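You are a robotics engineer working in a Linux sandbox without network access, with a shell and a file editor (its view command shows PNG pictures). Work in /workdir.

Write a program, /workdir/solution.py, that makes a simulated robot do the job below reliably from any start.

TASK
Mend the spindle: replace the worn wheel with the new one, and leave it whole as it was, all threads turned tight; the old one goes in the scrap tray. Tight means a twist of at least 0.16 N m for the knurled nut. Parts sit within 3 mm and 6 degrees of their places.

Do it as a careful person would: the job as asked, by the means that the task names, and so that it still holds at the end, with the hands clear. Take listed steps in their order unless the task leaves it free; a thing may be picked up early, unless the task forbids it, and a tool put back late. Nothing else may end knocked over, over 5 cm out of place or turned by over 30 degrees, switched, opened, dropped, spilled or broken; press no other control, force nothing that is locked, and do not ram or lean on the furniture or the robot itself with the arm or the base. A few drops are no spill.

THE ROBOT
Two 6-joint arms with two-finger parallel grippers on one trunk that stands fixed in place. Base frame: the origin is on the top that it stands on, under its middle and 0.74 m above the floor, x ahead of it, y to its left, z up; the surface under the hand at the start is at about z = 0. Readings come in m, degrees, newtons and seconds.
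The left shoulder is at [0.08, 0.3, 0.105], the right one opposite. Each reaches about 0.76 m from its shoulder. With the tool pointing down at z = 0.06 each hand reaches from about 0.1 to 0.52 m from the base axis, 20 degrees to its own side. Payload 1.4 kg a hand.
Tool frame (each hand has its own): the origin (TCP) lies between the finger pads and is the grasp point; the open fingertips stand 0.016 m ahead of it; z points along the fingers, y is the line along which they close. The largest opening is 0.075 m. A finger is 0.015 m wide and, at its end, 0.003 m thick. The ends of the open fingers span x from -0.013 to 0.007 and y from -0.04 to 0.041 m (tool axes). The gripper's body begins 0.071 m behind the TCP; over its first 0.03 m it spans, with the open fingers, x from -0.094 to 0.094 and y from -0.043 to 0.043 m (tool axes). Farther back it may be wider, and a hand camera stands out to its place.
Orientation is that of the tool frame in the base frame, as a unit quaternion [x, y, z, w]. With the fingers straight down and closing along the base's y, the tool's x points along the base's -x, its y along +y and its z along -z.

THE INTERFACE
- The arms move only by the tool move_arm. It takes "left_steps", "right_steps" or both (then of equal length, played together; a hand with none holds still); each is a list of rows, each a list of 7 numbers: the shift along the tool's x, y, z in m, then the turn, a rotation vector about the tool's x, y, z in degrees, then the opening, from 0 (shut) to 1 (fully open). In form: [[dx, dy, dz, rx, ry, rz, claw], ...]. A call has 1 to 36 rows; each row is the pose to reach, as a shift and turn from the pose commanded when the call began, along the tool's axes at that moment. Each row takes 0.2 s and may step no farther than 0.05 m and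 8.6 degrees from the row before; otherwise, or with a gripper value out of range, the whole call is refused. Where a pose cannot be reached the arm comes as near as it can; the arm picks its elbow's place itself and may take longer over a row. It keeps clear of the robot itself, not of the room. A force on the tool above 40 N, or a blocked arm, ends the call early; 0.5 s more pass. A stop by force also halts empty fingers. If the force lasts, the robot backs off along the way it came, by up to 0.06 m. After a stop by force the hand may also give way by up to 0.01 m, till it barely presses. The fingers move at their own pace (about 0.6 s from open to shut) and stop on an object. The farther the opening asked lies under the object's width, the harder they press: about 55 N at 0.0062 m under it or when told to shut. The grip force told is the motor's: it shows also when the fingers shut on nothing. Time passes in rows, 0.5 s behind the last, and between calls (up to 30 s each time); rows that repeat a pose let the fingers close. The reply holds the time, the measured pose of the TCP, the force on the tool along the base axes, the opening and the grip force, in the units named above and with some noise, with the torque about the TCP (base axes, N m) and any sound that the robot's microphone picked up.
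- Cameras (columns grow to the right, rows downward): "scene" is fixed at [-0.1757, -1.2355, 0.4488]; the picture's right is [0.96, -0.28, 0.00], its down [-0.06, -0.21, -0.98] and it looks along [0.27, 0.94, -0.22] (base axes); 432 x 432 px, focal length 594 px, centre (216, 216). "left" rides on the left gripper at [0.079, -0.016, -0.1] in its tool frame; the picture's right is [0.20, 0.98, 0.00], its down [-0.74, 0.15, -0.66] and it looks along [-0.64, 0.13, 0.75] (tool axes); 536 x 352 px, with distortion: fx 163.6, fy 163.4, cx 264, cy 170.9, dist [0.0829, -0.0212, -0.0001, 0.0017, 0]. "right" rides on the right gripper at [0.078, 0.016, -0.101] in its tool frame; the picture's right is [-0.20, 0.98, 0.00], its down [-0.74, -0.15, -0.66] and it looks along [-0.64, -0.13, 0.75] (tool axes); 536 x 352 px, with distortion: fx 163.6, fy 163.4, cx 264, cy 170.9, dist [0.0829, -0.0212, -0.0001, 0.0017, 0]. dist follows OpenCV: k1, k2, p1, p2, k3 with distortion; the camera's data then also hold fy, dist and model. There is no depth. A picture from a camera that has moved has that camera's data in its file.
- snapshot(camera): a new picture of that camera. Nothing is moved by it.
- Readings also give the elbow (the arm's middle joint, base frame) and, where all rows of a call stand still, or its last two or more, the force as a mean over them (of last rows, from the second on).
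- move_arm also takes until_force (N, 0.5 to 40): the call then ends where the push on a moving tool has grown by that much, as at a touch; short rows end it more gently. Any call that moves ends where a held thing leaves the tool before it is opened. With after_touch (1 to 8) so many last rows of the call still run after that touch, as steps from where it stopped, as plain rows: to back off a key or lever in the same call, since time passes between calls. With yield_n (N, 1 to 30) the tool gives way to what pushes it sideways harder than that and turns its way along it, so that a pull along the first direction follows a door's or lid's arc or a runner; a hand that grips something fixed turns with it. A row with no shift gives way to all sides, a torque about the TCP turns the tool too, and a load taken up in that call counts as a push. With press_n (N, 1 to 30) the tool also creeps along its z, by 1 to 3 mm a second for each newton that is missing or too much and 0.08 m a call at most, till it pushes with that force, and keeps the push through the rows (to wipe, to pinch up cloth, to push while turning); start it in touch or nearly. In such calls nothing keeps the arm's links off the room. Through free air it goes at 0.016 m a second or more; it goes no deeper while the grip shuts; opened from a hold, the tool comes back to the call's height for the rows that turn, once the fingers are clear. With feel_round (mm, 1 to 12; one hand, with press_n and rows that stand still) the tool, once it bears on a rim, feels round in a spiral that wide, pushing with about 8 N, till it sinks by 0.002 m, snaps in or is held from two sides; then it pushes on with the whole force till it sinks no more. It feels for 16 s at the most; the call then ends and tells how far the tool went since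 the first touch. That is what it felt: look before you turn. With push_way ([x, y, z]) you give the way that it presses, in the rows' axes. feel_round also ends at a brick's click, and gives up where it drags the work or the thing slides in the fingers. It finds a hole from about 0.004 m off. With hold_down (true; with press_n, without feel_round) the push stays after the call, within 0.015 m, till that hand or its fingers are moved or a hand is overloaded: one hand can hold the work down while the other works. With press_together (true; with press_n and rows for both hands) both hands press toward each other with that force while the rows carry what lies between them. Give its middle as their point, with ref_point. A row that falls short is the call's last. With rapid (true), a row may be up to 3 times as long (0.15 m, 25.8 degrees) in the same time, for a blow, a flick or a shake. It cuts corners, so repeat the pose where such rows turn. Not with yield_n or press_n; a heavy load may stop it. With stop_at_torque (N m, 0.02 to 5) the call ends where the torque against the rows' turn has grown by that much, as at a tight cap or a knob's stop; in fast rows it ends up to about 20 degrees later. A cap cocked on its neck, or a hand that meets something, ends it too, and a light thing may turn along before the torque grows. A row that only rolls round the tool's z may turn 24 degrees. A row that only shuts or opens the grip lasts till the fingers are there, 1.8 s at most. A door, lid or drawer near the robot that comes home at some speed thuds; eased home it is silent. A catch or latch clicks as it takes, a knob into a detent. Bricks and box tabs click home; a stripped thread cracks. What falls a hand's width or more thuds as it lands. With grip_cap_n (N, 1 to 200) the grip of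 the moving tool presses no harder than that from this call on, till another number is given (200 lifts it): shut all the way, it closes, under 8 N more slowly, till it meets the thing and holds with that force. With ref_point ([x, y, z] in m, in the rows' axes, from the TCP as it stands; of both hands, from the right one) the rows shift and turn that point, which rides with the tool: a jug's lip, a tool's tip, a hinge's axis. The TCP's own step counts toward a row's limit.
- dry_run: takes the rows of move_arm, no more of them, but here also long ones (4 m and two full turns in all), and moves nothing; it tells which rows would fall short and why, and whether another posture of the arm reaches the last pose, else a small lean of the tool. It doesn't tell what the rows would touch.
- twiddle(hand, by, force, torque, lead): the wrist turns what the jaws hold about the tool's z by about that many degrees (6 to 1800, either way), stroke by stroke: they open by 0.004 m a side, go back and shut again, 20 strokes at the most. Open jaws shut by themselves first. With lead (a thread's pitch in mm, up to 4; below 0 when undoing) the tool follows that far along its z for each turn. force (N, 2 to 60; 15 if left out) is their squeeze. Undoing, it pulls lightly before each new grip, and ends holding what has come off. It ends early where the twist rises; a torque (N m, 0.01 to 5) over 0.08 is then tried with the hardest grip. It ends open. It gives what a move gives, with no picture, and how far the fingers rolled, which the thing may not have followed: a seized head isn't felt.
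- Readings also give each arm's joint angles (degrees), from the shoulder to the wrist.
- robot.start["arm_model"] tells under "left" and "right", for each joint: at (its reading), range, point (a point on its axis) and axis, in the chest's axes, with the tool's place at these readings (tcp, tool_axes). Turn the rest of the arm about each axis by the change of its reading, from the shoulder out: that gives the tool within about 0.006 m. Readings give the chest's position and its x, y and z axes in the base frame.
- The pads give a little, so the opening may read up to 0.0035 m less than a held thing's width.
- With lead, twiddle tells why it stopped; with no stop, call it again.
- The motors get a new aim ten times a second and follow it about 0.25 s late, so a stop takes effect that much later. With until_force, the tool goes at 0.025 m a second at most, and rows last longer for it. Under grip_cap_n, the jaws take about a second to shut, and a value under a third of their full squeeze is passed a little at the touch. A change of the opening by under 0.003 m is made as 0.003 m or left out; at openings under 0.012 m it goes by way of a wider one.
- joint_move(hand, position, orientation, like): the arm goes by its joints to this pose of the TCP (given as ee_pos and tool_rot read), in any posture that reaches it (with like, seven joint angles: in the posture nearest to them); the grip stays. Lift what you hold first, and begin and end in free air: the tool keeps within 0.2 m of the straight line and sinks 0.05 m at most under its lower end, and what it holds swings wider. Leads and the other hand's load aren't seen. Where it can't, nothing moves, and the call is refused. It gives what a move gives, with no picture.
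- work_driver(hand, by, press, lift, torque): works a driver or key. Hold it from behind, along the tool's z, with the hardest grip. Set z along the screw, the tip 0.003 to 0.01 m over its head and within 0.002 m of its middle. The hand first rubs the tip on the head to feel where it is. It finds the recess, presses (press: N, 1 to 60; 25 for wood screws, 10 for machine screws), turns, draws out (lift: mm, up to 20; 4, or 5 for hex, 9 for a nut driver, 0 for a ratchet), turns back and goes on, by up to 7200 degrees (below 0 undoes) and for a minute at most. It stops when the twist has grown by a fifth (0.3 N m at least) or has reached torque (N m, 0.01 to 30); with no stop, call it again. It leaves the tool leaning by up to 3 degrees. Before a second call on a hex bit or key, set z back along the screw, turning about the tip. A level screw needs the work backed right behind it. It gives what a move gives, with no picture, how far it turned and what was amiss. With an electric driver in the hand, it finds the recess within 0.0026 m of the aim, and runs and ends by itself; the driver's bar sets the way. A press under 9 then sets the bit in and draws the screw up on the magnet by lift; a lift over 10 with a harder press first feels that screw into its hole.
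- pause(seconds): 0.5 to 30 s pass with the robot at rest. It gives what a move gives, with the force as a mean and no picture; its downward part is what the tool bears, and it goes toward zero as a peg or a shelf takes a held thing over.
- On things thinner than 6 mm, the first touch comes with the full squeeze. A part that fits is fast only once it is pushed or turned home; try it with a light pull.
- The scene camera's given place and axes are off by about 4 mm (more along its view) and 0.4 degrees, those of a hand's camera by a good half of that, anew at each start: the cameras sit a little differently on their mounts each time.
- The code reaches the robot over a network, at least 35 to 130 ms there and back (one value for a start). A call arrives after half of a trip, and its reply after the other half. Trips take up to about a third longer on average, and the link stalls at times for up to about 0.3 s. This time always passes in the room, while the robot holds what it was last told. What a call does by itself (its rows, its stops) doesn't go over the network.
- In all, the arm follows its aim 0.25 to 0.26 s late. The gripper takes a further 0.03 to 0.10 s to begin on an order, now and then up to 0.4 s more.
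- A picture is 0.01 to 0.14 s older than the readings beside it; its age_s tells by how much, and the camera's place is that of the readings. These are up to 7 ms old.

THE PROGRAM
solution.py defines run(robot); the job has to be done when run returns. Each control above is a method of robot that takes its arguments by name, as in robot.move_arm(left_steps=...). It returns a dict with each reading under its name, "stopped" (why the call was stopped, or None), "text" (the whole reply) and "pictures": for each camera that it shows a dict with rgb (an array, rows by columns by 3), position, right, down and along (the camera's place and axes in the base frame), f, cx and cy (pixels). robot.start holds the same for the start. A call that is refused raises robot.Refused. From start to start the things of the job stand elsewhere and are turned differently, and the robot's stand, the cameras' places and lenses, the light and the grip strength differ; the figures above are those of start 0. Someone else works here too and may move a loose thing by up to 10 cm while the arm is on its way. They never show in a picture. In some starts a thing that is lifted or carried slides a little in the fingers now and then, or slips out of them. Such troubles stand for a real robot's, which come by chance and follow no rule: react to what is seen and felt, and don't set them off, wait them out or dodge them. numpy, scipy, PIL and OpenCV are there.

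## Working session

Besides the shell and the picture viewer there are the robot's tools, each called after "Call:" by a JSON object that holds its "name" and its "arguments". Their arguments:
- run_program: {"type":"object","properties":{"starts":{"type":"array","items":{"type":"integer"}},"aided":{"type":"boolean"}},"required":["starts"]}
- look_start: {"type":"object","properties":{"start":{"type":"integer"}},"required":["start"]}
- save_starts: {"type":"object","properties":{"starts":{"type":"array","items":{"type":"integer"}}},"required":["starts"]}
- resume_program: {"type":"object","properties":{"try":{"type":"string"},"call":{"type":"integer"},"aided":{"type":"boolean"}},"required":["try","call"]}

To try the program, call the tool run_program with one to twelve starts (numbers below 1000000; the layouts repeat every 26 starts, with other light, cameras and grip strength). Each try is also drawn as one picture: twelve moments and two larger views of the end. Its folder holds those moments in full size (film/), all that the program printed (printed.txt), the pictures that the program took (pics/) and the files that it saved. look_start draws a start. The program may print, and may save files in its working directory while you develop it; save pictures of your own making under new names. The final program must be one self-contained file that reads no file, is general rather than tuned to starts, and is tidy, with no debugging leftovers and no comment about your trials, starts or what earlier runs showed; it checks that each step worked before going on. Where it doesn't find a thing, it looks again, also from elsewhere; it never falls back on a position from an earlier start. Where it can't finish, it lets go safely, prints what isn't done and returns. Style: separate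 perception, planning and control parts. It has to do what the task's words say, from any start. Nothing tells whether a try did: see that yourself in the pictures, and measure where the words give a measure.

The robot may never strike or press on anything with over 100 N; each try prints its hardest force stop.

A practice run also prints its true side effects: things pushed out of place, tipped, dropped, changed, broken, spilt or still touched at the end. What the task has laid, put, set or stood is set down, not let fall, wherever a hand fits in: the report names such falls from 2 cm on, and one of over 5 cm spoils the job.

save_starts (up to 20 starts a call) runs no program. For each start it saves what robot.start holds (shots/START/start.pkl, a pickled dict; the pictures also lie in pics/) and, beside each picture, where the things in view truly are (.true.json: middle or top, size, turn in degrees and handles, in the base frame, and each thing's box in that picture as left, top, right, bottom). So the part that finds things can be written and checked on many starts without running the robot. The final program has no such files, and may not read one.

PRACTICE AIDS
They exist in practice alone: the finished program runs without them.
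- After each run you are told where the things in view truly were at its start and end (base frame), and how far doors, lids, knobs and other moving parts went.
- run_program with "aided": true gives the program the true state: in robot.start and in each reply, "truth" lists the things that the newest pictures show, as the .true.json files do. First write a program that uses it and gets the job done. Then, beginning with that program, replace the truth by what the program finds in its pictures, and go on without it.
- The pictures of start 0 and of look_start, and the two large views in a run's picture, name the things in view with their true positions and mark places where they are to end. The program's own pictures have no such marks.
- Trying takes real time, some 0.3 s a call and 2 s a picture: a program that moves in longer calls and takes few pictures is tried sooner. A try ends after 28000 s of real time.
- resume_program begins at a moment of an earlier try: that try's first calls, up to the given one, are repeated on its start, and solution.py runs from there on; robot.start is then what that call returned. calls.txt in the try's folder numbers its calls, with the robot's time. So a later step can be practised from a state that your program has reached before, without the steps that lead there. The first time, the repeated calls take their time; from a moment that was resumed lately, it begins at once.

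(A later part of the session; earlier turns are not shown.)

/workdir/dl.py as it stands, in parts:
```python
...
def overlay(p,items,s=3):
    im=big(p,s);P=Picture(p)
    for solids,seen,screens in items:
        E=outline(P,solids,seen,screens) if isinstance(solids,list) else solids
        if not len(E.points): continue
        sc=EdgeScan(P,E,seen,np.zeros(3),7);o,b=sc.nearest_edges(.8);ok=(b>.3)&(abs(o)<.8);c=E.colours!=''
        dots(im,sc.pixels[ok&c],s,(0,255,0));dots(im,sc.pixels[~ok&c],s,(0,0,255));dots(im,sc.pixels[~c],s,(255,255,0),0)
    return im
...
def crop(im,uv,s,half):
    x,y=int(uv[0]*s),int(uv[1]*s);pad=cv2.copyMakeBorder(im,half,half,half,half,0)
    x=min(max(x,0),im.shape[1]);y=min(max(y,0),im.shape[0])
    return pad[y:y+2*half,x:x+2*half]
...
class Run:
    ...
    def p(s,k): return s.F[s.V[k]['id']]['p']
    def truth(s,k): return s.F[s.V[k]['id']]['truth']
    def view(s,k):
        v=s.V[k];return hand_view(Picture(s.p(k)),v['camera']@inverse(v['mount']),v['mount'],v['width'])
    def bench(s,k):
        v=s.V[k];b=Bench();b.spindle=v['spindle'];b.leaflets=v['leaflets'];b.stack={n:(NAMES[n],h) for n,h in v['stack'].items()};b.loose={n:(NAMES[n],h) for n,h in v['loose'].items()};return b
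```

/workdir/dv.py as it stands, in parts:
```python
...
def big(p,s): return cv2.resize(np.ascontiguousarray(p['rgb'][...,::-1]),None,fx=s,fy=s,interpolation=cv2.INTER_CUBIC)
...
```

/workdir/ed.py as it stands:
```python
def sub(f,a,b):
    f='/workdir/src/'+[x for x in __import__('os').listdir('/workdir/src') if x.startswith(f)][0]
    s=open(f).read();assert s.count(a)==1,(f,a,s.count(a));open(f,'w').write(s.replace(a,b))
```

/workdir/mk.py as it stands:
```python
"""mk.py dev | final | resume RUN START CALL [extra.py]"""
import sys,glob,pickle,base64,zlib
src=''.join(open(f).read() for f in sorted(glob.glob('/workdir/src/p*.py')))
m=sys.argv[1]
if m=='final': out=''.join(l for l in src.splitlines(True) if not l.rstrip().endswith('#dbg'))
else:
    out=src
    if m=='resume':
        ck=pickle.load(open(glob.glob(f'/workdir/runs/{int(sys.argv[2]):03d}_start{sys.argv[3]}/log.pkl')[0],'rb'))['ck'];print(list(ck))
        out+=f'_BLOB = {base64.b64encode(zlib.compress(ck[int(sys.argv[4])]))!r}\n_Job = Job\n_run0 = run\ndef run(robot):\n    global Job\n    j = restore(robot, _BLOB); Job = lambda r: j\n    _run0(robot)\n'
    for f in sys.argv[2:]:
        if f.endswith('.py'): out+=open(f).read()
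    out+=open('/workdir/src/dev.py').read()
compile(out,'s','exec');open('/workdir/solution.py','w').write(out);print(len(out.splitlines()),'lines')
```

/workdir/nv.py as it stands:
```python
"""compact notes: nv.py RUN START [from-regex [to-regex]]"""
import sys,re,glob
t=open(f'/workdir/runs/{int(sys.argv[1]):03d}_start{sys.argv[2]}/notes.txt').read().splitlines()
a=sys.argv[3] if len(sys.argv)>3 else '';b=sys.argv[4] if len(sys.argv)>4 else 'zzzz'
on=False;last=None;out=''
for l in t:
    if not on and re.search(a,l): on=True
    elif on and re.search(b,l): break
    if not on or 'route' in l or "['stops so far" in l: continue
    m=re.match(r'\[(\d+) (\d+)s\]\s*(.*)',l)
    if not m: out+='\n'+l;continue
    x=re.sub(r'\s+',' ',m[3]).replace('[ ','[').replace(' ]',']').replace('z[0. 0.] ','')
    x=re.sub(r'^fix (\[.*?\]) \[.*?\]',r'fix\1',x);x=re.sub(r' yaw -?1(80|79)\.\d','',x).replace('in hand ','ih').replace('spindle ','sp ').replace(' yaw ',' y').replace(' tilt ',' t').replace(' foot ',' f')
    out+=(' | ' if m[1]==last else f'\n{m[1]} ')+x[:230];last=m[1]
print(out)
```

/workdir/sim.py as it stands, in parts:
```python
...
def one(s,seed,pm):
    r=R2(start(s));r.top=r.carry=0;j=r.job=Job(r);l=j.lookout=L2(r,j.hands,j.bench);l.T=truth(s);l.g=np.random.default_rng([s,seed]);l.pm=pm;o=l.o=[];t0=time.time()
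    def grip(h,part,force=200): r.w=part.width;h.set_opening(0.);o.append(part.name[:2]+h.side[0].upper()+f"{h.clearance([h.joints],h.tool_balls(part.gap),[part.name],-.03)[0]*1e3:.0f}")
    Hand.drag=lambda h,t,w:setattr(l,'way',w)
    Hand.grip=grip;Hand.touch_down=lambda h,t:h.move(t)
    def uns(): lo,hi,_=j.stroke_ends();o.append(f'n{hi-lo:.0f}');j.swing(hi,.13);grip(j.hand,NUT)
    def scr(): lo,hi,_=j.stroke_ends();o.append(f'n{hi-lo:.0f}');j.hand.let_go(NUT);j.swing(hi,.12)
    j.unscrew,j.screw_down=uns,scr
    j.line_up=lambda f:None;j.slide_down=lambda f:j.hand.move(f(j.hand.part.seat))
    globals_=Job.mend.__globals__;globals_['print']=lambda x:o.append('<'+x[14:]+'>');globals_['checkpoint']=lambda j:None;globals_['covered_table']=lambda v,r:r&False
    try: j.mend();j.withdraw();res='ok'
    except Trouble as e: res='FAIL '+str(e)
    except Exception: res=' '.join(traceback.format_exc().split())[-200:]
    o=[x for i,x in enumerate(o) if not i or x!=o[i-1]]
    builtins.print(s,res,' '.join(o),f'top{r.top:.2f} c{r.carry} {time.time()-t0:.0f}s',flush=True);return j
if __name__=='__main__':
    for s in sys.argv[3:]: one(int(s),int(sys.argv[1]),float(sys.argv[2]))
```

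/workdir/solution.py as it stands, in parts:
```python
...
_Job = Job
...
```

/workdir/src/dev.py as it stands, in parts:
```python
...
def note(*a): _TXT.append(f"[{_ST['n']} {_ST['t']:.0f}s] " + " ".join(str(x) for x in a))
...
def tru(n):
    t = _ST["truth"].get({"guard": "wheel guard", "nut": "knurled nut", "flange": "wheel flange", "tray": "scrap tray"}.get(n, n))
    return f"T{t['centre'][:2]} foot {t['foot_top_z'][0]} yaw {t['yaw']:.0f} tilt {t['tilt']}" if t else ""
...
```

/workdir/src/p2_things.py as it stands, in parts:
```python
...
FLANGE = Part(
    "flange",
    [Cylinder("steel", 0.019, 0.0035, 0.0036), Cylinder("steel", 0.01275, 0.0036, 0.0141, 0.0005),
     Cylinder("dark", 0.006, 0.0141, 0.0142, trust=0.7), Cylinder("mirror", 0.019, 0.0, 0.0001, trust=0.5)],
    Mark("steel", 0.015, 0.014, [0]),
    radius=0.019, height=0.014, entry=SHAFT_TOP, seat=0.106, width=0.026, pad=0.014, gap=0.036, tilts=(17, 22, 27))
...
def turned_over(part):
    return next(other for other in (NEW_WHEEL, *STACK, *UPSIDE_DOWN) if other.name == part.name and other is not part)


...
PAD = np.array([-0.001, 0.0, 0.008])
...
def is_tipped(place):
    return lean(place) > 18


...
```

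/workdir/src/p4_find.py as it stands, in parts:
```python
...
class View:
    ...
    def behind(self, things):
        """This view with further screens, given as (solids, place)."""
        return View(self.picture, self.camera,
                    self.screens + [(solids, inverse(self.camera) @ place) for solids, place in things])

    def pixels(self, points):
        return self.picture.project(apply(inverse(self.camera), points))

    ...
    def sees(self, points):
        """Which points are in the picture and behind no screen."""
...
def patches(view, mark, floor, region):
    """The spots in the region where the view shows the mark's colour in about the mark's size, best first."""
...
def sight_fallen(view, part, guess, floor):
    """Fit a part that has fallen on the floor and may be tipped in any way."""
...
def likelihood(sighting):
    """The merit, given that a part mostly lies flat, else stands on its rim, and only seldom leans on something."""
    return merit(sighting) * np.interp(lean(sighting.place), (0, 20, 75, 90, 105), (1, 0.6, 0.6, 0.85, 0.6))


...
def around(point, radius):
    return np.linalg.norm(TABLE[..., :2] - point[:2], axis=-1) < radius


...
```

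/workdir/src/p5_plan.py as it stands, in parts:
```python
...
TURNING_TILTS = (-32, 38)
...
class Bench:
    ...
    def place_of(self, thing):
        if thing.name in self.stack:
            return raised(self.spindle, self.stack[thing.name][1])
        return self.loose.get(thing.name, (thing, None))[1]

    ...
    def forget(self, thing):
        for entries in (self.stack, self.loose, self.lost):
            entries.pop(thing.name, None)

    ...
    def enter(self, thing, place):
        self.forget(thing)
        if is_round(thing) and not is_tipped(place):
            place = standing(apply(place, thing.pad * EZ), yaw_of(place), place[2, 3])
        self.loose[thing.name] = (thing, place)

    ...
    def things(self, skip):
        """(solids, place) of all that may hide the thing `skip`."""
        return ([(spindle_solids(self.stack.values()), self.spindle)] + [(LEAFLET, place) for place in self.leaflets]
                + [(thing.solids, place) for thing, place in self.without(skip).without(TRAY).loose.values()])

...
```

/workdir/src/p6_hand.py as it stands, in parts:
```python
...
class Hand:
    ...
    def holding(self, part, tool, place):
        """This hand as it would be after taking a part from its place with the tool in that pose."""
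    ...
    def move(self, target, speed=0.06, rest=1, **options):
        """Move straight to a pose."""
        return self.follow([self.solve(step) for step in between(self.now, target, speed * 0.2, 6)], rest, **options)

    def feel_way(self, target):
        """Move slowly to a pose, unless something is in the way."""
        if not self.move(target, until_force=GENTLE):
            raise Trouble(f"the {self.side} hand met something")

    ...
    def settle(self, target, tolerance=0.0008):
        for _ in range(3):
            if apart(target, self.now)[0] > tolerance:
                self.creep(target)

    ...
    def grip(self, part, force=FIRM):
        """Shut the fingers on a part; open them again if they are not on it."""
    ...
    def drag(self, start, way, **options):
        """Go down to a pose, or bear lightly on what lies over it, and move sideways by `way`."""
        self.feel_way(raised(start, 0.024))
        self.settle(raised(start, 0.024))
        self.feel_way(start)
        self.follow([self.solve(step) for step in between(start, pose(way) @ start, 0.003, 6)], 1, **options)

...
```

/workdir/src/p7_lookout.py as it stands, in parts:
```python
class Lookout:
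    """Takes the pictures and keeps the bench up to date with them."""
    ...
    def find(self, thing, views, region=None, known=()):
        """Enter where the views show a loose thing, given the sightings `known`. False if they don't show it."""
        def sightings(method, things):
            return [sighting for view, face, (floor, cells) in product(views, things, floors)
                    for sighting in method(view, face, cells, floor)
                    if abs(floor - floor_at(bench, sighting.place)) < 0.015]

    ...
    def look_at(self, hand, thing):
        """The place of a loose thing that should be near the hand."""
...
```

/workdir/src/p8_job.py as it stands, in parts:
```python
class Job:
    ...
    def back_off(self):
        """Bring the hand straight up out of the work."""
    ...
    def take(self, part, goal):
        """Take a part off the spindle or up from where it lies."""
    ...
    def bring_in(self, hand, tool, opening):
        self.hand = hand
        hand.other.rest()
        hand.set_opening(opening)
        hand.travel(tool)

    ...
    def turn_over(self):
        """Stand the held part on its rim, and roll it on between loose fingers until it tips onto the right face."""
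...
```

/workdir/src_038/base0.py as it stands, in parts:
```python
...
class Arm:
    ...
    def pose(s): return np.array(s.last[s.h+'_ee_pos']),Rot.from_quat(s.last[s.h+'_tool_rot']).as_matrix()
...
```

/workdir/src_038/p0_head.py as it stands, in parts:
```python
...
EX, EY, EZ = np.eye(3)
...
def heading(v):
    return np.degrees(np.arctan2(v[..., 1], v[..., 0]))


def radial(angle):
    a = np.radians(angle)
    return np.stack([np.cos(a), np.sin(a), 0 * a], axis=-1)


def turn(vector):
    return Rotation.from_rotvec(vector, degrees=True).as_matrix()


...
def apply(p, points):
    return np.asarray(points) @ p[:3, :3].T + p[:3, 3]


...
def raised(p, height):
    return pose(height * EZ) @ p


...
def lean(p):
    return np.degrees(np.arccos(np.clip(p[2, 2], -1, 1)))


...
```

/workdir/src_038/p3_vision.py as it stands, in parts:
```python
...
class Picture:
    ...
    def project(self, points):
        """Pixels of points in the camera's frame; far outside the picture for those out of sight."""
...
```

```bash
cd /workdir && python3 nv.py 47 178 | grep -v "resync" | tail -n 12 | cut -c1-330
cat > x_flip.py <<'E'
def _one(s):
    def safe(f, *a):
        try: f(*a)
        except Trouble as t: note("TR", t); s.back_off()
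    def spoil():
        P = FLANGE._replace(roll=1)
        s.bench.enter(P, s.bench.place_of(FLANGE))
        h, tool = _bg(s.hands, s.bench, P, "rim", TURNING_TILTS, 0.4); pl = s.bench.place_of(FLANGE)
        s.bench.enter(FLANGE, pl)
        s.bring_in(h, raised(tool, .04), P.gap); m = (s.lookout.look_at(h, FLANGE) - pl)[:3, 3]; h.settle(raised(pose(m) @ tool, .035)); h.feel_way(pose(m) @ tool); h.settle(pose(m) @ tool); h.grip(P, 4)
        h.held = h.holding(P, tool, pl).held; h.part = P; s.bench.forget(FLANGE); h.move(raised(h.now, .04))
        s.turn_over()
    def once():
        if s.hand.part is None: s.take(FLANGE, "table")
        (s.turn_over if s.hand.part.roll else s.park)()
    _bg = best_grasp
    for t in (38, -32, 38, -32, 38, -32):
        globals()["best_grasp"] = lambda hands, bench, part, goal, tilts, least: _bg(hands, bench, part, goal, (t,) if tilts is TURNING_TILTS else tilts, least)
        if "flange" in s.bench.lost: safe(s.lookout.seek, FLANGE)
        note("TEST make flange UD"); safe(spoil)
        for k in range(4):
            if tru("flange").endswith("tilt 0") and s.hand.part is None: break
            note("TEST right it", t)
            safe(once)
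_Job.mend = _one
E
python3 mk.py resume 43 178 178 x_flip.py
```

```text
21 TEST right it -32
24 find flange [('[259.4 115. 1.5] y0.0', 0.78, 38, 'UD')] T[0.261, 0.113] f-0.009 y-8 t120
27 look at flange [260.1 116.1 -6.4] y0.0 [(0.34, 20), (0.26, 37)] T[0.261, 0.113] f-0.009 y-8 t120 | find flange [] T[0.261, 0.113] f-0.009 y-8 t120 | TR the flange does not lie as it did
28 TEST right it 38
30 find flange [('[248.8 122.3 24.5] z[38.8 -25.8] y-25.8', 0.82, 49, 'UD'), ('[258.9 115.3 2.] y0.0', 0.71, 38, 'UD')] T[0.261, 0.113] f-0.009 y-8 t120
33 look at flange [254.7 115. 3.6] y-25.8 [(0.25, 21), (0.25, 22)] T[0.261, 0.113] f-0.009 y-8 t120 | find flange [('[249.9 121.5 32.] z[36.6 -31.7] y-46.5', 0.88, 87, 'UD'), ('[263.6 107.8 18.3] z[-28.7 35.4] y-81.5', 0.86, 75, 'UD')] T[0.261, 0.113] f-0.009 y-8 t120 | SHOVE left [225.7 141.6 47.6] z[17.6 -30.5] y120.0 [0.0441 
41 find flange [('[280.4 99.8 3.2] z[-0.5 -1.2] y164.2', 0.74, 59, 'UD'), ('[280.5 99.3 3.] y-0.0', 0.73, 59, 'UD')] T[0.277, 0.103] f0.0 y-22 t180
44 look at flange [284.2 98.3 2.3] y164.1 [(0.65, 57), (0.31, 32)] T[0.277, 0.103] f0.0 y-22 t180 | find flange [('[284.2 98.3 2.3] y164.1', 0.65, 57, 'UD'), ('[284.9 98.1 1.9] y-0.0', 0.62, 55, 'UD')] T[0.277, 0.103] f0.0 y-22 t180
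47 look at flange [286.1 97.3 2.4] y164.1 [(0.72, 66), (0.22, 23)] T[0.277, 0.103] f0.0 y-22 t180 | find flange [('[286.1 97.3 2.4] y164.1', 0.72, 66, 'UD'), ('[286.4 97.2 2.3] y-0.0', 0.71, 65, 'UD')] T[0.277, 0.103] f0.0 y-22 t180
52 EXTRA ['stopped in row 4 (left hand): the held thing left the tool; the commanded pose is now the measured one'] | STOP left stopped in row 4 (left hand): the held thing left the tool; the commanded pose is now the measured one 0.0116 0.3
55 TEST make flange UD
56 real 271
[24, 46, 156, 178, 200, 237, 265, 389]
2237 lines
```

Call:
{"name": "resume_program", "arguments": {"try": "043_start178", "call": 178, "aided": true}}

```text
start 178: the program ran to its end; ended at 787 s after 218 calls; force stops 0; side effects: none; picture: runs/048_start178/film.png
truly, at the start (base frame, m): new wheel middle [0.183, -0.359, 0.016], turned -45.0 degrees; wheel flange middle [0.2, -0.17, 0.113], turned -90.0 degrees; wheel guard middle [0.2, -0.17, 0.117], turned -90.0 degrees; worn wheel middle [0.2, -0.17, 0.09], turned -90.0 degrees; scrap top [0.183, 0.056, 0.004], turned -91.0 degrees; leaflet middle [0.446, -0.204, 0.133], turned -90.0 degrees; scrap tray middle [0.183, 0.056, 0.015], turned -91.0 degrees; tumbler lid middle [0.22, 0.565, 0.011], turned -90.0 degrees
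truly, at the end (base frame, m): new wheel middle [0.183, -0.359, 0.016], turned -45.0 degrees; wheel flange middle [0.259, -0.407, 0.014], turned -133.0 degrees; wheel guard middle [0.182, -0.592, 0.053], turned 160.0 degrees; knurled nut middle [0.35, -0.554, 0.007], turned -127.0 degrees; worn wheel middle [0.2, -0.17, 0.09], turned -90.0 degrees; tumbler lid middle [0.22, 0.565, 0.011], turned -90.0 degrees; guide pillar middle [0.099, -0.695, 0.053], turned -90.0 degrees; leaflet middle [0.446, -0.204, 0.133], turned -90.0 degrees; guide pillar middle [0.051, -0.695, 0.053], turned -90.0 degrees; die bush middle [0.18, -0.75, 0.011], turned -90.0 degrees; punch middle [0.051, -0.74, 0.034], turned -90.0 degrees; die spring middle [0.245, -0.765, 0.015], turned -90.0 degrees; white tool block middle [0.075, -0.77, 0.013], turned -90.0 degrees; scrap tray middle [0.183, 0.056, 0.015], turned -91.0 degrees
Stopped: cannot unpack non-iterable NoneType object.
Not done: worn wheel to the tray, new wheel to the spindle, flange to the spindle, nut to the spindle, guard to the spindle.
```

```bash
cd /workdir && python3 nv.py 48 178 | grep -v "resync" | grep "TEST\|ROLLED\|took\|TR\|EXTRA\|Error\|park" | cut -c1-250
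```

```text
0 TEST make flange UD
12 ih[(0.5, 52)] | park [240. -486.9 18.7] z[-0. 56.2] y-90.0 0 0.6260134133925982
19 ROLLED 0.0248 [240.6 -430. 17.2] z[0.1 -43.] y88.8 [-0.9, -1.6, 1.0] T[0.249, -0.446] f-0.004 y-21 t84
22 look at flange [236.3 -429.9 -0.4] y0.0 [(0.46, 43), (0.75, 61)] T[0.245, -0.424] f0.0 y82 t180 | TR the flange does not lie as it did
23 TEST right it 38
34 ih[(1.0, 57)] | took right 0.0371 [6.3 -0.1 18.9] z[-35.3 0.] T[0.24, -0.423] f0.036 y82 t179
36 ih[(0.28, 30), (0.57, 38)] | SLID [6.3 -0.1 18.9] z[-35.3 0.] -> [8. 0.4 15.8] z[-28.2 0.7] | park [246.8 -480. 18.4] z[-55.4 -0.] 0 9.4825701991046
43 ROLLED 0.0367 [194. -479.5 20.3] z[35.4 -0.4] y0.7 [1.4, 0.5, 1.4] T[0.213, -0.477] f-0.012 y-65 t116
46 look at flange [217.6 -478.6 4.1] y-0.0 [(0.82, 136), (0.94, 93)] T[0.226, -0.477] f0.0 y-44 t180 | TEST right it 38
49 look at flange [216.1 -480. -0.6] y-0.0 [(0.54, 58), (1.0, 84)] T[0.226, -0.477] f0.0 y-44 t180 | TR the flange does not lie as it did
50 TEST right it 38
56 look at flange [211.9 -479.5 9.9] y-0.0 [(0.54, 43), (0.35, 41)] T[0.226, -0.477] f0.0 y-44 t180 | find flange [] T[0.226, -0.477] f0.0 y-44 t180 | TR the flange does not lie as it did
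57 TEST right it 38
70 ih[(0.74, 37), (0.96, 53)] | SLID [7.6 0. 19.] z[-35.3 0.] -> [0.3 -0.9 25.8] z[-35.3 0.] | took right 0.0367 [0.3 -0.9 25.8] z[-35.3 0.] T[0.225, -0.474] f0.037 y-44 t179
72 ih[(0.37, 27), (0.65, 33)] | SLID [0.3 -0.9 25.8] z[-35.3 0.] -> [9.9 -2.2 25.4] z[-51.2 -1.7] | park [246.8 -480. 18.4] z[-55.4 -0.] 0 24.75566911004707
79 ROLLED 0.0367 [193.9 -481.4 21.] z[36. -0.5] y0.9 [1.8, 0.0, 1.5] T[0.212, -0.479] f-0.012 y114 t115
82 look at flange [217.4 -480.4 3.9] y-0.0 [(0.63, 86), (0.85, 88)] T[0.226, -0.479] f0.0 y136 t180 | find flange [('[216.6 -480.8 -0.4] y-0.0', 0.85, 88, 'UD'), ('[217.4 -480.4 3.9] y-0.0', 0.63, 86, '')] T[0.226, -0.479] f0.0 y136 t180 | TEST make 
94 TR the fingers missed the flange
95 TEST right it -32
108 ih[(0.46, 62)] | took right 0.0374 [-8.4 0. 19.9] z[30.4 0.] T[0.223, -0.48] f0.036 y133 t180
110 ih[(0.5, 64)] | park [240. -486.9 18.7] z[-0. 56.2] y-90.0 0 1.1114428413962694
117 ROLLED 0.0367 [239.4 -432.7 17.] z[-0.4 -42.9] y89.8 [-0.6, -0.5, 0.3] T[0.248, -0.444] f-0.012 y20 t114
120 look at flange [239.2 -464.2 0.2] y-0.0 [(0.1, 10), (0.76, 66)] T[0.248, -0.458] f0.0 y44 t180 | TR the flange does not lie as it did
121 TEST right it -32
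132 ih[(0.42, 60), (0.65, 73)] | SLID [-8.4 0. 19.9] z[30.4 0.] -> [-9.8 0. 16.1] z[42.1 1.6] | took right 0.0374 [-9.8 0. 16.1] z[42.1 1.6] T[0.247, -0.456] f0.037 y44 t179
134 ih[(0.43, 61)] | park [240. -487. 20.] z[-0. 57.1] y90.0 0 0.6117719342976019
141 ROLLED 0.0367 [241.7 -433.7 17.3] z[1.5 -43.1] y90.2 [-0.8, -1.3, 1.8] T[0.251, -0.446] f-0.012 y155 t117
144 look at flange [241.3 -466.4 0.1] y-0.0 [(0.13, 12), (0.76, 66)] T[0.251, -0.459] f0.0 y134 t180 | TR the flange does not lie as it did
145 TEST right it -32
157 ih[(0.48, 63), (0.67, 72)] | SLID [-8.4 0. 19.9] z[30.4 0.] -> [-9.2 0.1 14.5] z[44.3 1.8] | took right 0.0374 [-9.2 0.1 14.5] z[44.3 1.8] T[0.249, -0.456] f0.037 y134 t179
159 ih[(0.57, 65)] | park [262.4 -446.5 20.7] z[-19.4 53.4] y110.0 0 0.24651557834477839
166 ROLLED 0.0367 [245. -396.1 17.] z[16.2 -40.1] y111.4 [0.4, -1.5, 0.8] T[0.259, -0.407] f-0.012 y-133 t119
169 look at flange [250.3 -400.9 8.4] y0.0 [(0.15, 22), (0.27, 21)] T[0.259, -0.407] f-0.013 y-133 t119 | find flange [] T[0.259, -0.407] f-0.013 y-133 t119 | TR the flange does not lie as it did
170 TEST right it -32
175 look at flange [251. -412. -0.4] y-40.0 [(0.35, 36), (0.46, 36)] T[0.259, -0.407] f-0.013 y-133 t119 | find flange [] T[0.259, -0.407] f-0.013 y-133 t119 | TR the flange does not lie as it did
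178 find flange [('[247.8 -409.7 -0.4] y-0.0', 0.63, 27, 'UD')] T[0.259, -0.407] f-0.013 y-133 t119 | TEST make flange UD
181 look at flange [243.9 -405.4 -3.2] y-0.0 [(0.37, 52), (0.35, 28)] T[0.259, -0.407] f-0.013 y-133 t119 | find flange [] T[0.259, -0.407] f-0.013 y-133 t119 | TR the flange does not lie as it did
182 TEST right it 38
193 look at flange [250.8 -411. 2.1] y-84.3 [(0.07, 9), (0.19, 20)] T[0.259, -0.407] f-0.013 y-133 t119 | find flange [] T[0.259, -0.407] f-0.013 y-133 t119 | TR the flange does not lie as it did
194 TEST right it 38
199 look at flange [249. -406.1 -4.4] y-44.3 [(0.14, 15), (0.18, 18)] T[0.259, -0.407] f-0.013 y-133 t119 | find flange [] T[0.259, -0.407] f-0.013 y-133 t119 | TR the flange does not lie as it did
200 TEST right it 38
205 look at flange [249.5 -407.4 -2.6] y-42.7 [(0.23, 21), (0.13, 13)] T[0.259, -0.407] f-0.013 y-133 t119 | find flange [] T[0.259, -0.407] f-0.013 y-133 t119 | TR the flange does not lie as it did
206 TEST right it 38
214 look at flange [248.6 -406.5 -2.8] y-45.7 [(0.39, 32), (0.25, 34)] T[0.259, -0.407] f-0.013 y-133 t119 | find flange [] T[0.259, -0.407] f-0.013 y-133 t119 | TR the flange does not lie as it did
217 find flange [('[248.6 -409.8 12.3] z[-19.3 32.8] y-72.8', 0.78, 69, ''), ('[247.6 -409.9 -0.4] y-0.0', 0.67, 30, 'UD')] T[0.259, -0.407] f-0.013 y-133 t119 | TEST make flange UD
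```

```bash
cd /workdir && cat src/p3_vision.py; cat > b5.py <<'E'
from dl import *
CASES=[(48,k) for k in (169,172,175,178,181,185,187,189,193,196,199,202,205,208,210,214,217)]+[(47,k) for k in (7,9,11,14,16,20,24,27,30,33)]+[(44,k) for k in (5,6,9,11,12,14)]
RS={n:Run(n,178) for n in (44,47,48)}
CASES=[(n,k) for n in (48,47,44) for k in RS[n].V if 95<(RS[n].truth(k).get('wheel flange') or {}).get('tilt',0)<125 and RS[n].V[k]['part'] is None and RS[n].view(k).sees(np.array(RS[n].truth(k)['wheel flange']['centre']))]
if __name__=='__main__':
    ims=[]
    for n,k in CASES[:32]:
        R=RS[n];v=R.view(k);c=np.array(R.truth(k)['wheel flange']['centre'])
        ims.append(crop(big(R.p(k),3),v.pixels(c),3,100).copy());cv2.putText(ims[-1],f"{n} {k}",(5,20),0,.6,(0,255,255),2)
    print(len(CASES));ims+=[0*ims[0]]*(-len(ims)%8)
    cv2.imwrite('v/a.png',np.vstack([np.hstack(ims[i:i+8]) for i in range(0,len(ims),8)]))
E
python3 b5.py
```

```text
# ======================================================================================
# Perception
# ======================================================================================

# Colour classes: the middle and half width of the hue, then the ranges of saturation and value.
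COLOURS = {
    "table": (160, 28, 0.33, 2.0, 0.04, 2.0),
    "housing": (200, 75, -1.0, 0.34, 0.12, 2.0),
    "orange": (22, 11, 0.55, 2.0, 0.12, 2.0),
    "red": (0, 13, 0.42, 2.0, 0.10, 2.0),
    "yellow": (52, 11, 0.50, 2.0, 0.15, 2.0),
    "brass": (78, 48, 0.42, 2.0, 0.10, 2.0),
    "steel": (0, 999, -1.0, 0.33, 0.20, 2.0),
    "mirror": (130, 70, -1.0, 0.42, 0.12, 2.0),
    "paper": (0, 999, -1.0, 0.30, 0.36, 2.0),
    "dark": (0, 999, -1.0, 0.36, -1.0, 0.33),
    "hole": (0, 999, -1.0, 2.0, -1.0, 0.20),
}
# A grey also ends where it gets lighter (1) or darker (-1).
GREYS = {"steel": (1, -1), "dark": (1,)}
TABLE_RGB = np.array([0.145, 0.33, 0.268])


def within(value, low, high, softness):
    return np.clip(0.5 + np.minimum(value - low, high - value) / softness, 0, 1)


def colour_share(hsv, name):
    hue, width, s_low, s_high, v_low, v_high = COLOURS[name]
    return (within(wrap(hsv[..., 0] - hue), -width, width, 6) * within(hsv[..., 1], s_low, s_high, 0.12)
            * within(hsv[..., 2], v_low, v_high, 0.06))


class Picture:
    """A camera picture with its lens and its given place, colour-balanced on the table top."""

    def __init__(self, data):
        self.raw = np.asarray(data["rgb"], np.float32) / 255
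        self.size = np.array(self.raw.shape[1::-1])
        self.focal = np.array([data["f"], data.get("fy", data["f"])])
        self.centre = np.array([data["cx"], data["cy"]])
        self.dist = np.array(data.get("dist", np.zeros(5)), float)
        axes = Rotation.from_matrix(np.column_stack([data["right"], data["down"], data["along"]]))
        self.given = pose(data["position"], axes.as_matrix())
        self.shares = {}

    @cached_property
    def rgb(self):
        table = colour_share(cv2.cvtColor(self.raw, cv2.COLOR_RGB2HSV), "table") > 0.9
        if table.sum() < 2000:
            return self.raw
        gain = TABLE_RGB / np.median(self.raw[table], axis=0)
        return self.raw * np.float32(np.clip(gain / gain[1], 0.92, 1.08) * np.clip(gain[1], 0.75, 1.35))

    @cached_property
    def hsv(self):
        return cv2.cvtColor(cv2.GaussianBlur(self.rgb, (0, 0), 0.7), cv2.COLOR_RGB2HSV)

    def share(self, colour):
        """How far each pixel has that colour, from 0 to 1."""
        if colour not in self.shares:
            self.shares[colour] = np.float32(colour_share(self.hsv, colour))
        return self.shares[colour]

    def project(self, points):
        """Pixels of points in the camera's frame; far outside the picture for those out of sight."""
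        k1, k2, p1, p2, k3 = self.dist
        depth = np.maximum(points[..., 2], 1e-6)
        x, y = points[..., 0] / depth, points[..., 1] / depth
        r = x * x + y * y
        gain = 1 + r * (k1 + r * (k2 + r * k3))
        flat = np.stack([x * gain + 2 * p1 * x * y + p2 * (r + 2 * x * x),
                         y * gain + 2 * p2 * x * y + p1 * (r + 2 * y * y)], axis=-1)
        return np.where((r < 4)[..., None], flat * self.focal + self.centre, -999.0)

    def rays(self, pixels):
        flat = (np.reshape(pixels, (-1, 1, 2)) - self.centre) / self.focal
        flat = cv2.undistortPointsIter(flat, np.eye(3), self.dist, None, None, (cv2.TERM_CRITERIA_COUNT, 20, 0))
        return unit(np.column_stack([flat[:, 0], np.ones(len(flat))]))

    def shows(self, pixels, margin=0):
        return np.all((pixels >= margin) & (pixels <= self.size - 1 - margin), axis=-1)


def sample(image, pixels):
    return cv2.remap(image, np.float32(pixels), None, cv2.INTER_LINEAR, borderMode=cv2.BORDER_REPLICATE)


# Visible edge samples of a model; an empty colour marks an edge with the same colour on both sides.
Outline = namedtuple("Outline", "points tangents normals colours weights")
# A thing's pose in the camera's frame, the share of its outline that was met, and in how many samples.
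Fit = namedtuple("Fit", "seen support count")


def outline(picture, solids, seen, screens=()):
    """The edges of the solids that show at the pose `seen`. Screens are (solids, pose) that may hide them."""
    eye = inverse(seen)[:3, 3]
    spacing = 2.0 * np.linalg.norm(eye - 0.3 * eye[2] * EZ) / picture.focal[0]
    rows = [solid.edges(eye, spacing) for solid in solids]
    owner = np.repeat(np.arange(len(solids)), [len(r) for r in rows])
    points, tangents, face_a, face_b = np.concatenate(rows).transpose(1, 0, 2)
    view = unit(eye - points)
    facing = np.sort([dot(face_a, view), dot(face_b, view)], axis=0)
    crease = facing[0] > 0
    normals = unit(np.cross(tangents, view))
    normals *= np.where(dot(normals, face_a + face_b) < 0, -1, 1)[:, None]
    fillet = np.array([solid.fillet for solid in solids])[owner, None]
    points = points + fillet * np.where(crease[:, None], unit(face_a + face_b), normals)

    reach = np.linalg.norm(points - eye, axis=1)
    beside = 1.6 * reach / picture.focal[0]
    colours = np.array([solid.colour for solid in solids])
    keep = (facing[1] > 0) & picture.shows(picture.project(apply(seen, points)), 3)
    for side in (-1, 1):
        rays = unit(points + side * beside[:, None] * normals - eye)
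        hits = np.array([solid.hit(eye, rays) for solid in solids])
        own = np.flatnonzero(crease | (side < 0))
        hits[owner[own], own] = np.where(hits[owner[own], own] < reach[own] - 0.03, 0, reach[own])
        keep &= hits.min(0) > reach - 3 * beside
        for screen, screen_seen in screens:
            into = inverse(screen_seen) @ seen
            for solid in screen:
                keep &= solid.hit(apply(into, eye), rays @ into[:3, :3].T) > reach
    plain = crease | (np.isfinite(hits.min(0)) & (colours[hits.argmin(0)] == colours[owner]))
    weights = np.array([solid.trust for solid in solids])[owner] * np.where(plain, 0.15, 1.0)
    keep &= weights > 0
    return Outline(points[keep], tangents[keep], normals[keep], np.where(plain, "", colours[owner])[keep],
                   weights[keep])


class EdgeScan:
    """Picture profiles across an outline, and how the outline moves with the thing's pose."""

    STEP = 0.5

    def __init__(self, picture, edges, seen, pivot, reach):
        def pixels_of(points):
            return picture.project(apply(seen, points))

        self.picture, self.edges = picture, edges
        self.pixels = pixels_of(edges.points)
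        slopes = np.stack([pixels_of(edges.points + 1e-5 * axis) - self.pixels for axis in np.eye(3)], axis=2) / 1e-5
        self.along = unit(dot(slopes, edges.tangents[:, None]))
        across = self.along[:, ::-1] * [1, -1]
        self.across = across * np.sign(dot(across, dot(slopes, edges.normals[:, None])))[:, None]
        by_shift = np.einsum("ni,nij->nj", self.across, slopes)
        self.jacobian = np.hstack([by_shift, np.radians(np.cross(edges.points - pivot, by_shift))])
        self.offsets = np.arange(-reach, reach + 0.01, self.STEP)

    def profiles(self, image, rows=slice(None)):
        line = self.pixels[rows, None] + self.offsets[:, None] * self.across[rows, None]
        return sum(sample(image, line + shift * self.along[rows, None]) for shift in (-1, 0, 1)) / 3

    def colour_steps(self):
        """For each sample and offset: how clearly the edge's colour ends there."""
        steps = np.zeros((len(self.pixels), len(self.offsets)))
        for colour in set(self.edges.colours) - {""}:
            rows = self.edges.colours == colour
            share = self.profiles(self.picture.share(colour), rows)
            steps[rows, 4:-4] = np.maximum(share[:, :-8] - share[:, 8:], 0)
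            if colour in GREYS:
                light = np.log(self.profiles(self.picture.rgb, rows).mean(2) + 0.1)
                rise = np.max([sign * (light[:, 7:-1] - light[:, 1:-7]) for sign in GREYS[colour]], axis=0)
                steps[rows, 4:-4] = np.maximum(steps[rows, 4:-4], share[:, :-8] * np.clip(3 * rise - 0.2, 0, 0.9))
        return steps

    def nearest_edges(self, window):
        """The offset of the best picture edge at each sample, and how far it is believed."""
        rgb = self.profiles(self.picture.rgb)
        slope = gaussian_filter1d(rgb, 1.3, axis=1, order=1, mode="nearest") / self.STEP
        coloured = self.edges.colours != ""
        shade = unit(rgb[:, np.abs(self.offsets + 2.5) < 0.6].mean(1))[:, None] * coloured[:, None, None]
        strength = np.linalg.norm(slope - 0.65 * dot(slope, shade)[..., None] * shade, axis=2)
        belief = np.where(coloured[:, None], np.clip(2.5 * self.colour_steps() - 0.25, 0, 1), 1)
        belief = belief * np.clip(strength / 0.015 - 0.4, 0, 1)
        peak = (strength >= maximum_filter1d(strength, 3, axis=1)) & (np.abs(self.offsets) <= 2 * window)
        best = np.argmax(peak * belief * np.sqrt(strength) * np.exp(-0.5 * (self.offsets / window) ** 2), axis=1)
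        rows = np.arange(len(best))
        before, at, after = (strength[rows, best + k] for k in (-1, 0, 1))
        fine = np.clip(0.5 * (after - before) / np.maximum(2 * at - before - after, 1e-9), -1, 1)
        return self.offsets[best] + fine * self.STEP, (peak * belief)[rows, best]


def coarse_search(scan, doubt):
    """The change of pose, within about `doubt`, that best lays the outline on the colour borders."""
    rows = np.flatnonzero(scan.edges.colours != "")
    rows = rows[::max(1, len(rows) // 150)]
    steps, jacobian = scan.colour_steps()[rows] * scan.edges.weights[rows, None], scan.jacobian[rows] * doubt
    random = np.random.default_rng(0)
    mean, cover = np.zeros(6), np.eye(6)
    for blur in (4, 3, 2, 1.5, 1, 0.7):
        soft = gaussian_filter1d(steps, blur / scan.STEP, axis=1, mode="constant") * np.hypot(1, 0.6 * blur)
        soft[:, [0, -1]] = 0
        tries = mean + random.standard_normal((1200, 6)) @ np.linalg.cholesky(cover).T
        column = np.rint((tries @ jacobian.T - scan.offsets[0]) / scan.STEP).astype(int)
        score = soft[np.arange(len(rows)), np.clip(column, 0, soft.shape[1] - 1)].mean(1) - 0.004 * dot(tries, tries)
        best = tries[np.argsort(score)[-50:]]
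        mean, cover = best[-15:].mean(0), 1.3 * np.cov(best.T) + 1e-4 * np.eye(6)
    return mean * doubt


def fit_outline(picture, edges_at, guess, doubt, pivot):
    """Fit a pose to the picture. `doubt` is the guess's spread: three shifts and three turns about the pivot."""
    doubt, pivot, seen = np.asarray(doubt, float), np.asarray(pivot, float), guess
    for window in (None, 2.0, 1.5, 1.0, 0.8, 0.8):
        edges = edges_at(seen)
        coloured = edges.colours != ""
        if coloured.sum() < 8:
            return Fit(guess, 0.0, 0)
        scan = EdgeScan(picture, edges, seen, pivot, 7 if window else 40)
        if window is None:
            change = coarse_search(scan, doubt)
        else:
            offsets, belief = scan.nearest_edges(window)
            so_far = inverse(guess) @ seen
            so_far = np.concatenate([apply(so_far, pivot) - pivot, turn_of(so_far)])
            change = np.zeros(6)
            for _ in range(4):
                miss = offsets - scan.jacobian @ change
                weighted = scan.jacobian.T * (belief * edges.weights / (1 + (2 * miss / window) ** 2) / 0.6 ** 2)
                change = np.linalg.solve(weighted @ scan.jacobian + np.diag(doubt ** -2),
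                                         weighted @ offsets - so_far / doubt ** 2)
        seen = seen @ motion(change[:3], change[3:], pivot)
    met = (belief > 0.3) & (np.abs(miss) < 0.8)
    return Fit(seen, np.average(met[coloured], weights=edges.weights[coloured]), int(met[coloured].sum()))


def fit_model(picture, solids, guess, doubt, pivot=(0, 0, 0), screens=()):
    return fit_outline(picture, lambda seen: outline(picture, solids, seen, screens), guess, doubt, pivot)


53
```

View /workdir/v/a.png

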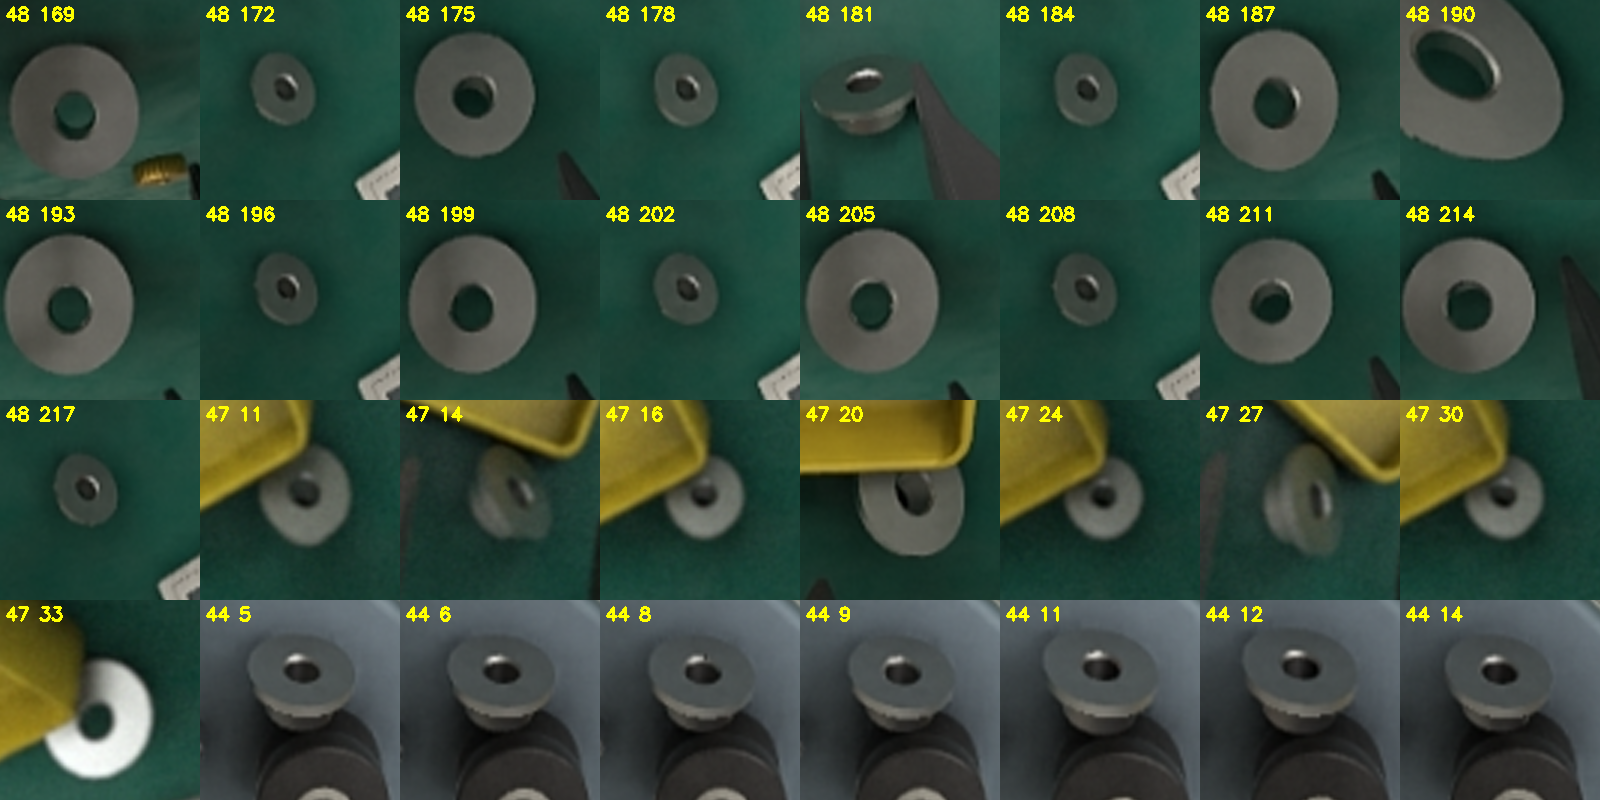

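```bash
cd /workdir && export OMP_NUM_THREADS=1 && cat > /tmp/e.py <<'E'
import sys; sys.path.insert(0,'/workdir')
from ed import sub
sub('p4','product(range(0, 360, 40), (40, 85)))','product(range(0, 360, 40), (40, 85, 120) if part is FLANGE else (40, 85)))')
sub('p7','found += sightings(search_fallen, [thing])','found += sightings(search_fallen, [FLANGE if thing.name == FLANGE.name else thing])')
sub('p4','''    return max(sightings, key=lambda sighting: likelihood(sighting) * (3 if sighting.thing is thing else 1))
''','''    return max(sightings, key=lambda one: likelihood(one) * (3 if one.thing is thing or is_tipped(one.place) else 1))
''')
sub('p8','''        down = raised(hand.now, max(0.0075, -part.roll * part.pad) - apply(hand.now, PAD)[2])
        hand.drag(down, 0.041 * part.roll * spot[:3, 2] * [1, 1, 0], grip_cap_n=1.5)
''','''        ahead = part.roll * radial(heading(spot[:3, 2]))
        high, low = apply(spot, part.pad * EZ)[2] + 0.005, max(0.005, -part.roll * part.pad - 0.003)
        hand.drag(pose((high - apply(hand.now, PAD)[2]) * EZ - 0.02 * ahead) @ hand.now,
                  (low - high) * EZ + 0.06 * ahead, grip_cap_n=1.5)
''')
E
python3 /tmp/e.py; cat > b6.py <<'E'
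from b5 import *
import types
UD=turned_over(FLANGE)
for n,k in CASES[:33][int(sys.argv[1])::2]:
    R=RS[n];v=R.view(k);t=R.truth(k)['wheel flange'];c=np.array(t['centre']);out=[]
    for th in (UD,FLANGE):
        b=R.bench(k);b.forget(FLANGE);l=types.SimpleNamespace(bench=b);t0=time.time()
        if Lookout.find(l,th,[v],around(c,.08)):
            f,p=b.loose['flange'];out.append(f"{'UD' if f.roll else 'up'} {((apply(p,.007*EZ)-c)*1e3).round()} lean {lean(p):.0f} head {heading(p[:3,2]):.0f}")
        else: out.append('-')
    print(n,k,t['tilt'],*out,f'{time.time()-t0:.0f}s',sep=' | ',flush=True)
E
(python3 b6.py 0 > o1 & python3 b6.py 1 > o2; wait; sort -k1,1r -k3,3n o1 o2)
```

```text
48 | 169 | 119 | - | - | 7s
48 | 172 | 119 | up [-14.   0.   4.] lean 41 head 122 | up [-14.   0.   4.] lean 41 head 122 | 7s
48 | 175 | 119 | - | - | 9s
48 | 178 | 119 | UD [-11.  -3.  -7.] lean 0 head 0 | UD [-11.  -3.  -7.] lean 0 head 0 | 6s
48 | 181 | 119 | up [-13.  -1.   4.] lean 120 head -70 | up [-13.  -1.   4.] lean 120 head -70 | 5s
48 | 184 | 119 | UD [-11.  -2.  -7.] lean 0 head 0 | UD [-11.  -2.  -7.] lean 0 head 0 | 7s
48 | 187 | 119 | up [-12.   3.   5.] lean 59 head 125 | up [-12.   3.   5.] lean 59 head 125 | 9s
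48 | 190 | 119 | up [-10.   3.   5.] lean 44 head 107 | up [-10.   3.   5.] lean 44 head 107 | 8s
48 | 193 | 119 | - | - | 8s
48 | 196 | 119 | up [-13.   2.   4.] lean 42 head 120 | up [-13.   2.   4.] lean 42 head 120 | 6s
48 | 199 | 119 | - | - | 9s
48 | 202 | 119 | up [-14.   1.   4.] lean 44 head 123 | up [-14.   1.   4.] lean 44 head 123 | 6s
48 | 205 | 119 | - | - | 7s
48 | 208 | 119 | up [-13.   1.   4.] lean 43 head 118 | up [-13.   1.   4.] lean 43 head 118 | 6s
48 | 211 | 119 | up [-11.   3.   4.] lean 44 head 107 | up [-11.   3.   4.] lean 44 head 107 | 9s
48 | 214 | 119 | up [-12.   6.   5.] lean 61 head 105 | up [-12.   6.   5.] lean 61 head 105 | 9s
48 | 217 | 119 | up [-13.   1.   4.] lean 42 head 121 | up [-13.   1.   4.] lean 42 head 121 | 6s
47 | 11 | 120 | UD [-2.  2. -7.] lean 0 head 0 | UD [-2.  2. -7.] lean 0 head 0 | 5s
47 | 14 | 120 | - | - | 3s
47 | 16 | 120 | UD [-2.  3. -6.] lean 0 head 0 | UD [-2.  3. -6.] lean 0 head 0 | 7s
47 | 20 | 120 | - | - | 6s
47 | 24 | 120 | UD [-2.  2. -6.] lean 0 head 0 | UD [-2.  2. -6.] lean 0 head 0 | 0s
47 | 27 | 120 | - | - | 3s
47 | 30 | 120 | UD [-2.  2. -6.] lean 0 head 0 | UD [-2.  2. -6.] lean 0 head 0 | 7s
47 | 33 | 120 | - | - | 7s
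44 | 5 | 101 | up [-4. -3.  1.] lean 101 head 28 | up [-4. -3.  1.] lean 101 head 28 | 8s
44 | 6 | 101 | up [-4. -3.  1.] lean 101 head 28 | up [-4. -3.  1.] lean 101 head 28 | 8s
44 | 8 | 101 | - | - | 8s
44 | 9 | 101 | up [-4. -3.  1.] lean 102 head 28 | up [-4. -3.  1.] lean 102 head 28 | 9s
44 | 11 | 101 | up [-4. -3.  1.] lean 101 head 28 | up [-4. -3.  1.] lean 101 head 28 | 7s
44 | 12 | 101 | up [-4. -3.  1.] lean 101 head 28 | up [-4. -3.  1.] lean 101 head 28 | 7s
44 | 14 | 101 | up [-3. -3.  1.] lean 101 head 27 | up [-3. -3.  1.] lean 101 head 27 | 8s
44 | 15 | 101 | - | - | 8s
```

```bash
cd /workdir && export OMP_NUM_THREADS=1 && cat > b7.py <<'E'
from b5 import *
ims=[]
for n,k in [(48,169),(48,175),(48,178),(48,193),(47,11),(47,14),(47,20),(47,33)]:
    R=RS[n];b=R.bench(k);v=R.view(k).behind(b.things(FLANGE));t=R.truth(k)['wheel flange'];c=np.array(t['centre']);part=FLANGE;size=.019
    P=patches(v,part.mark._replace(radius=0.7*size,height=size),0,around(c,.08));print(n,k,[((p-c)*1e3).round() for p in P])
    for spot in P[:1]:
        S=[sight_fallen(v,part,pose(spot,turn(way*EZ)@turn(-a*EY))@pose(-.007*EZ),0) for way,a in product(range(0,360,40),(40,85,120))]
        S.sort(key=likelihood,reverse=True)
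        for s in S[:3]:
            print('   ',((apply(s.place,.007*EZ)-c)*1e3).round(),round(lean(s.place)),round(heading(s.place[:3,2])),round(s.support,2),s.count)
            ims.append(crop(overlay(R.p(k),[(part.solids,s.seen,v.screens)],3),v.picture.project(apply(s.seen,.007*EZ)),3,100))
ims+=[0*ims[0]]*(-len(ims)%6)
cv2.imwrite('v/a.png',np.vstack([np.hstack(ims[i:i+6]) for i in range(0,len(ims),6)]))
E
python3 b7.py
```

```text
48 169 [array([-19.,  32.,   5.]), array([ 16., -73.,   5.]), array([61., 32.,  5.])]
    [-11.   6.   7.] 57 107 0.76 132
    [-11.   5.   6.] 58 111 0.75 131
    [-11.   5.   6.] 58 110 0.75 131
48 175 [array([-14.,   7.,   5.]), array([71., 12.,  5.]), array([ 6., -8.,  5.])]
    [-12.   2.   4.] 45 119 0.7 109
    [-12.   2.   4.] 45 120 0.69 108
    [-11.   2.   4.] 45 120 0.69 107
48 178 [array([-14.,  -3.,   5.]), array([76.,  2.,  5.]), array([76., 27.,  5.])]
    [-13.   2.   5.] 49 108 0.8 62
    [-13.   1.   3.] 41 120 0.77 66
    [-12.   1.   3.] 37 118 0.76 66
48 193 [array([  1., -38.,   5.]), array([-14.,  12.,   5.]), array([66., 22.,  5.])]
    [-10.  -1.   3.] 114 -79 0.63 143
    [ -2. -16.   1.] 83 -55 0.41 31
    [ -8. -24.   1.] 74 -94 0.44 28
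47 11 [array([-1.,  2.,  4.]), array([-1., 27.,  4.])]
    [ 2.  0. -3.] 6 21 0.53 42
    [ 2.  0. -3.] 7 26 0.51 39
    [ 3.  0. -3.] 7 40 0.49 38
47 14 [array([-1.,  2.,  4.])]
    [-2.  1.  4.] 121 -38 0.7 56
    [-2.  1.  4.] 121 -39 0.7 55
    [-1.  1.  3.] 53 -43 0.6 55
47 20 [array([-6.,  2.,  4.]), array([19.,  7.,  4.])]
    [ 1.  4. -2.] 49 176 0.63 106
    [ 0.  4. -1.] 48 175 0.6 105
    [ 0.  4. -1.] 48 175 0.6 105
47 33 [array([ 24., -28.,   4.]), array([-6., 17.,  4.]), array([19., -3.,  4.])]
    [ 17. -22.   1.] 114 123 0.45 33
    [ 16. -21.   1.] 111 127 0.41 31
    [ 18. -22.   3.] 74 -49 0.41 27
```

```bash
cd /workdir && python3 mk.py resume 43 178 178 x_flip.py
```

```text
[24, 46, 156, 178, 200, 237, 265, 389]
2239 lines
```

Call:
{"name": "resume_program", "arguments": {"try": "043_start178", "call": 178, "aided": true}}

```text
start 178: the program ran to its end; ended at 1435 s after 234 calls; force stops 0; side effects: none; picture: runs/049_start178/film.png
truly, at the start (base frame, m): new wheel middle [0.183, -0.359, 0.016], turned -45.0 degrees; wheel flange middle [0.2, -0.17, 0.113], turned -90.0 degrees; wheel guard middle [0.2, -0.17, 0.117], turned -90.0 degrees; worn wheel middle [0.2, -0.17, 0.09], turned -90.0 degrees; scrap top [0.183, 0.056, 0.004], turned -91.0 degrees; leaflet middle [0.446, -0.204, 0.133], turned -90.0 degrees; scrap tray middle [0.183, 0.056, 0.015], turned -91.0 degrees; tumbler lid middle [0.22, 0.565, 0.011], turned -90.0 degrees
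truly, at the end (base frame, m): new wheel middle [0.183, -0.359, 0.016], turned -45.0 degrees; wheel flange middle [0.249, -0.449, 0.015], turned 116.0 degrees; wheel guard middle [0.182, -0.592, 0.053], turned 160.0 degrees; knurled nut middle [0.35, -0.554, 0.007], turned -127.0 degrees; worn wheel middle [0.2, -0.17, 0.09], turned -90.0 degrees; scrap top [0.183, 0.056, 0.004], turned -91.0 degrees; guide pillar middle [0.099, -0.695, 0.053], turned -90.0 degrees; leaflet middle [0.446, -0.204, 0.133], turned -90.0 degrees; guide pillar middle [0.051, -0.695, 0.053], turned -90.0 degrees; die bush middle [0.18, -0.75, 0.011], turned -90.0 degrees; die spring middle [0.245, -0.765, 0.015], turned -90.0 degrees; punch middle [0.051, -0.74, 0.034], turned -90.0 degrees; white tool block middle [0.075, -0.77, 0.013], turned -90.0 degrees; scrap tray middle [0.183, 0.056, 0.015], turned -91.0 degrees
Stopped: 'NoneType' object is not subscriptable.
Not done: worn wheel to the tray, new wheel to the spindle, flange to the spindle, nut to the spindle, guard to the spindle.
```

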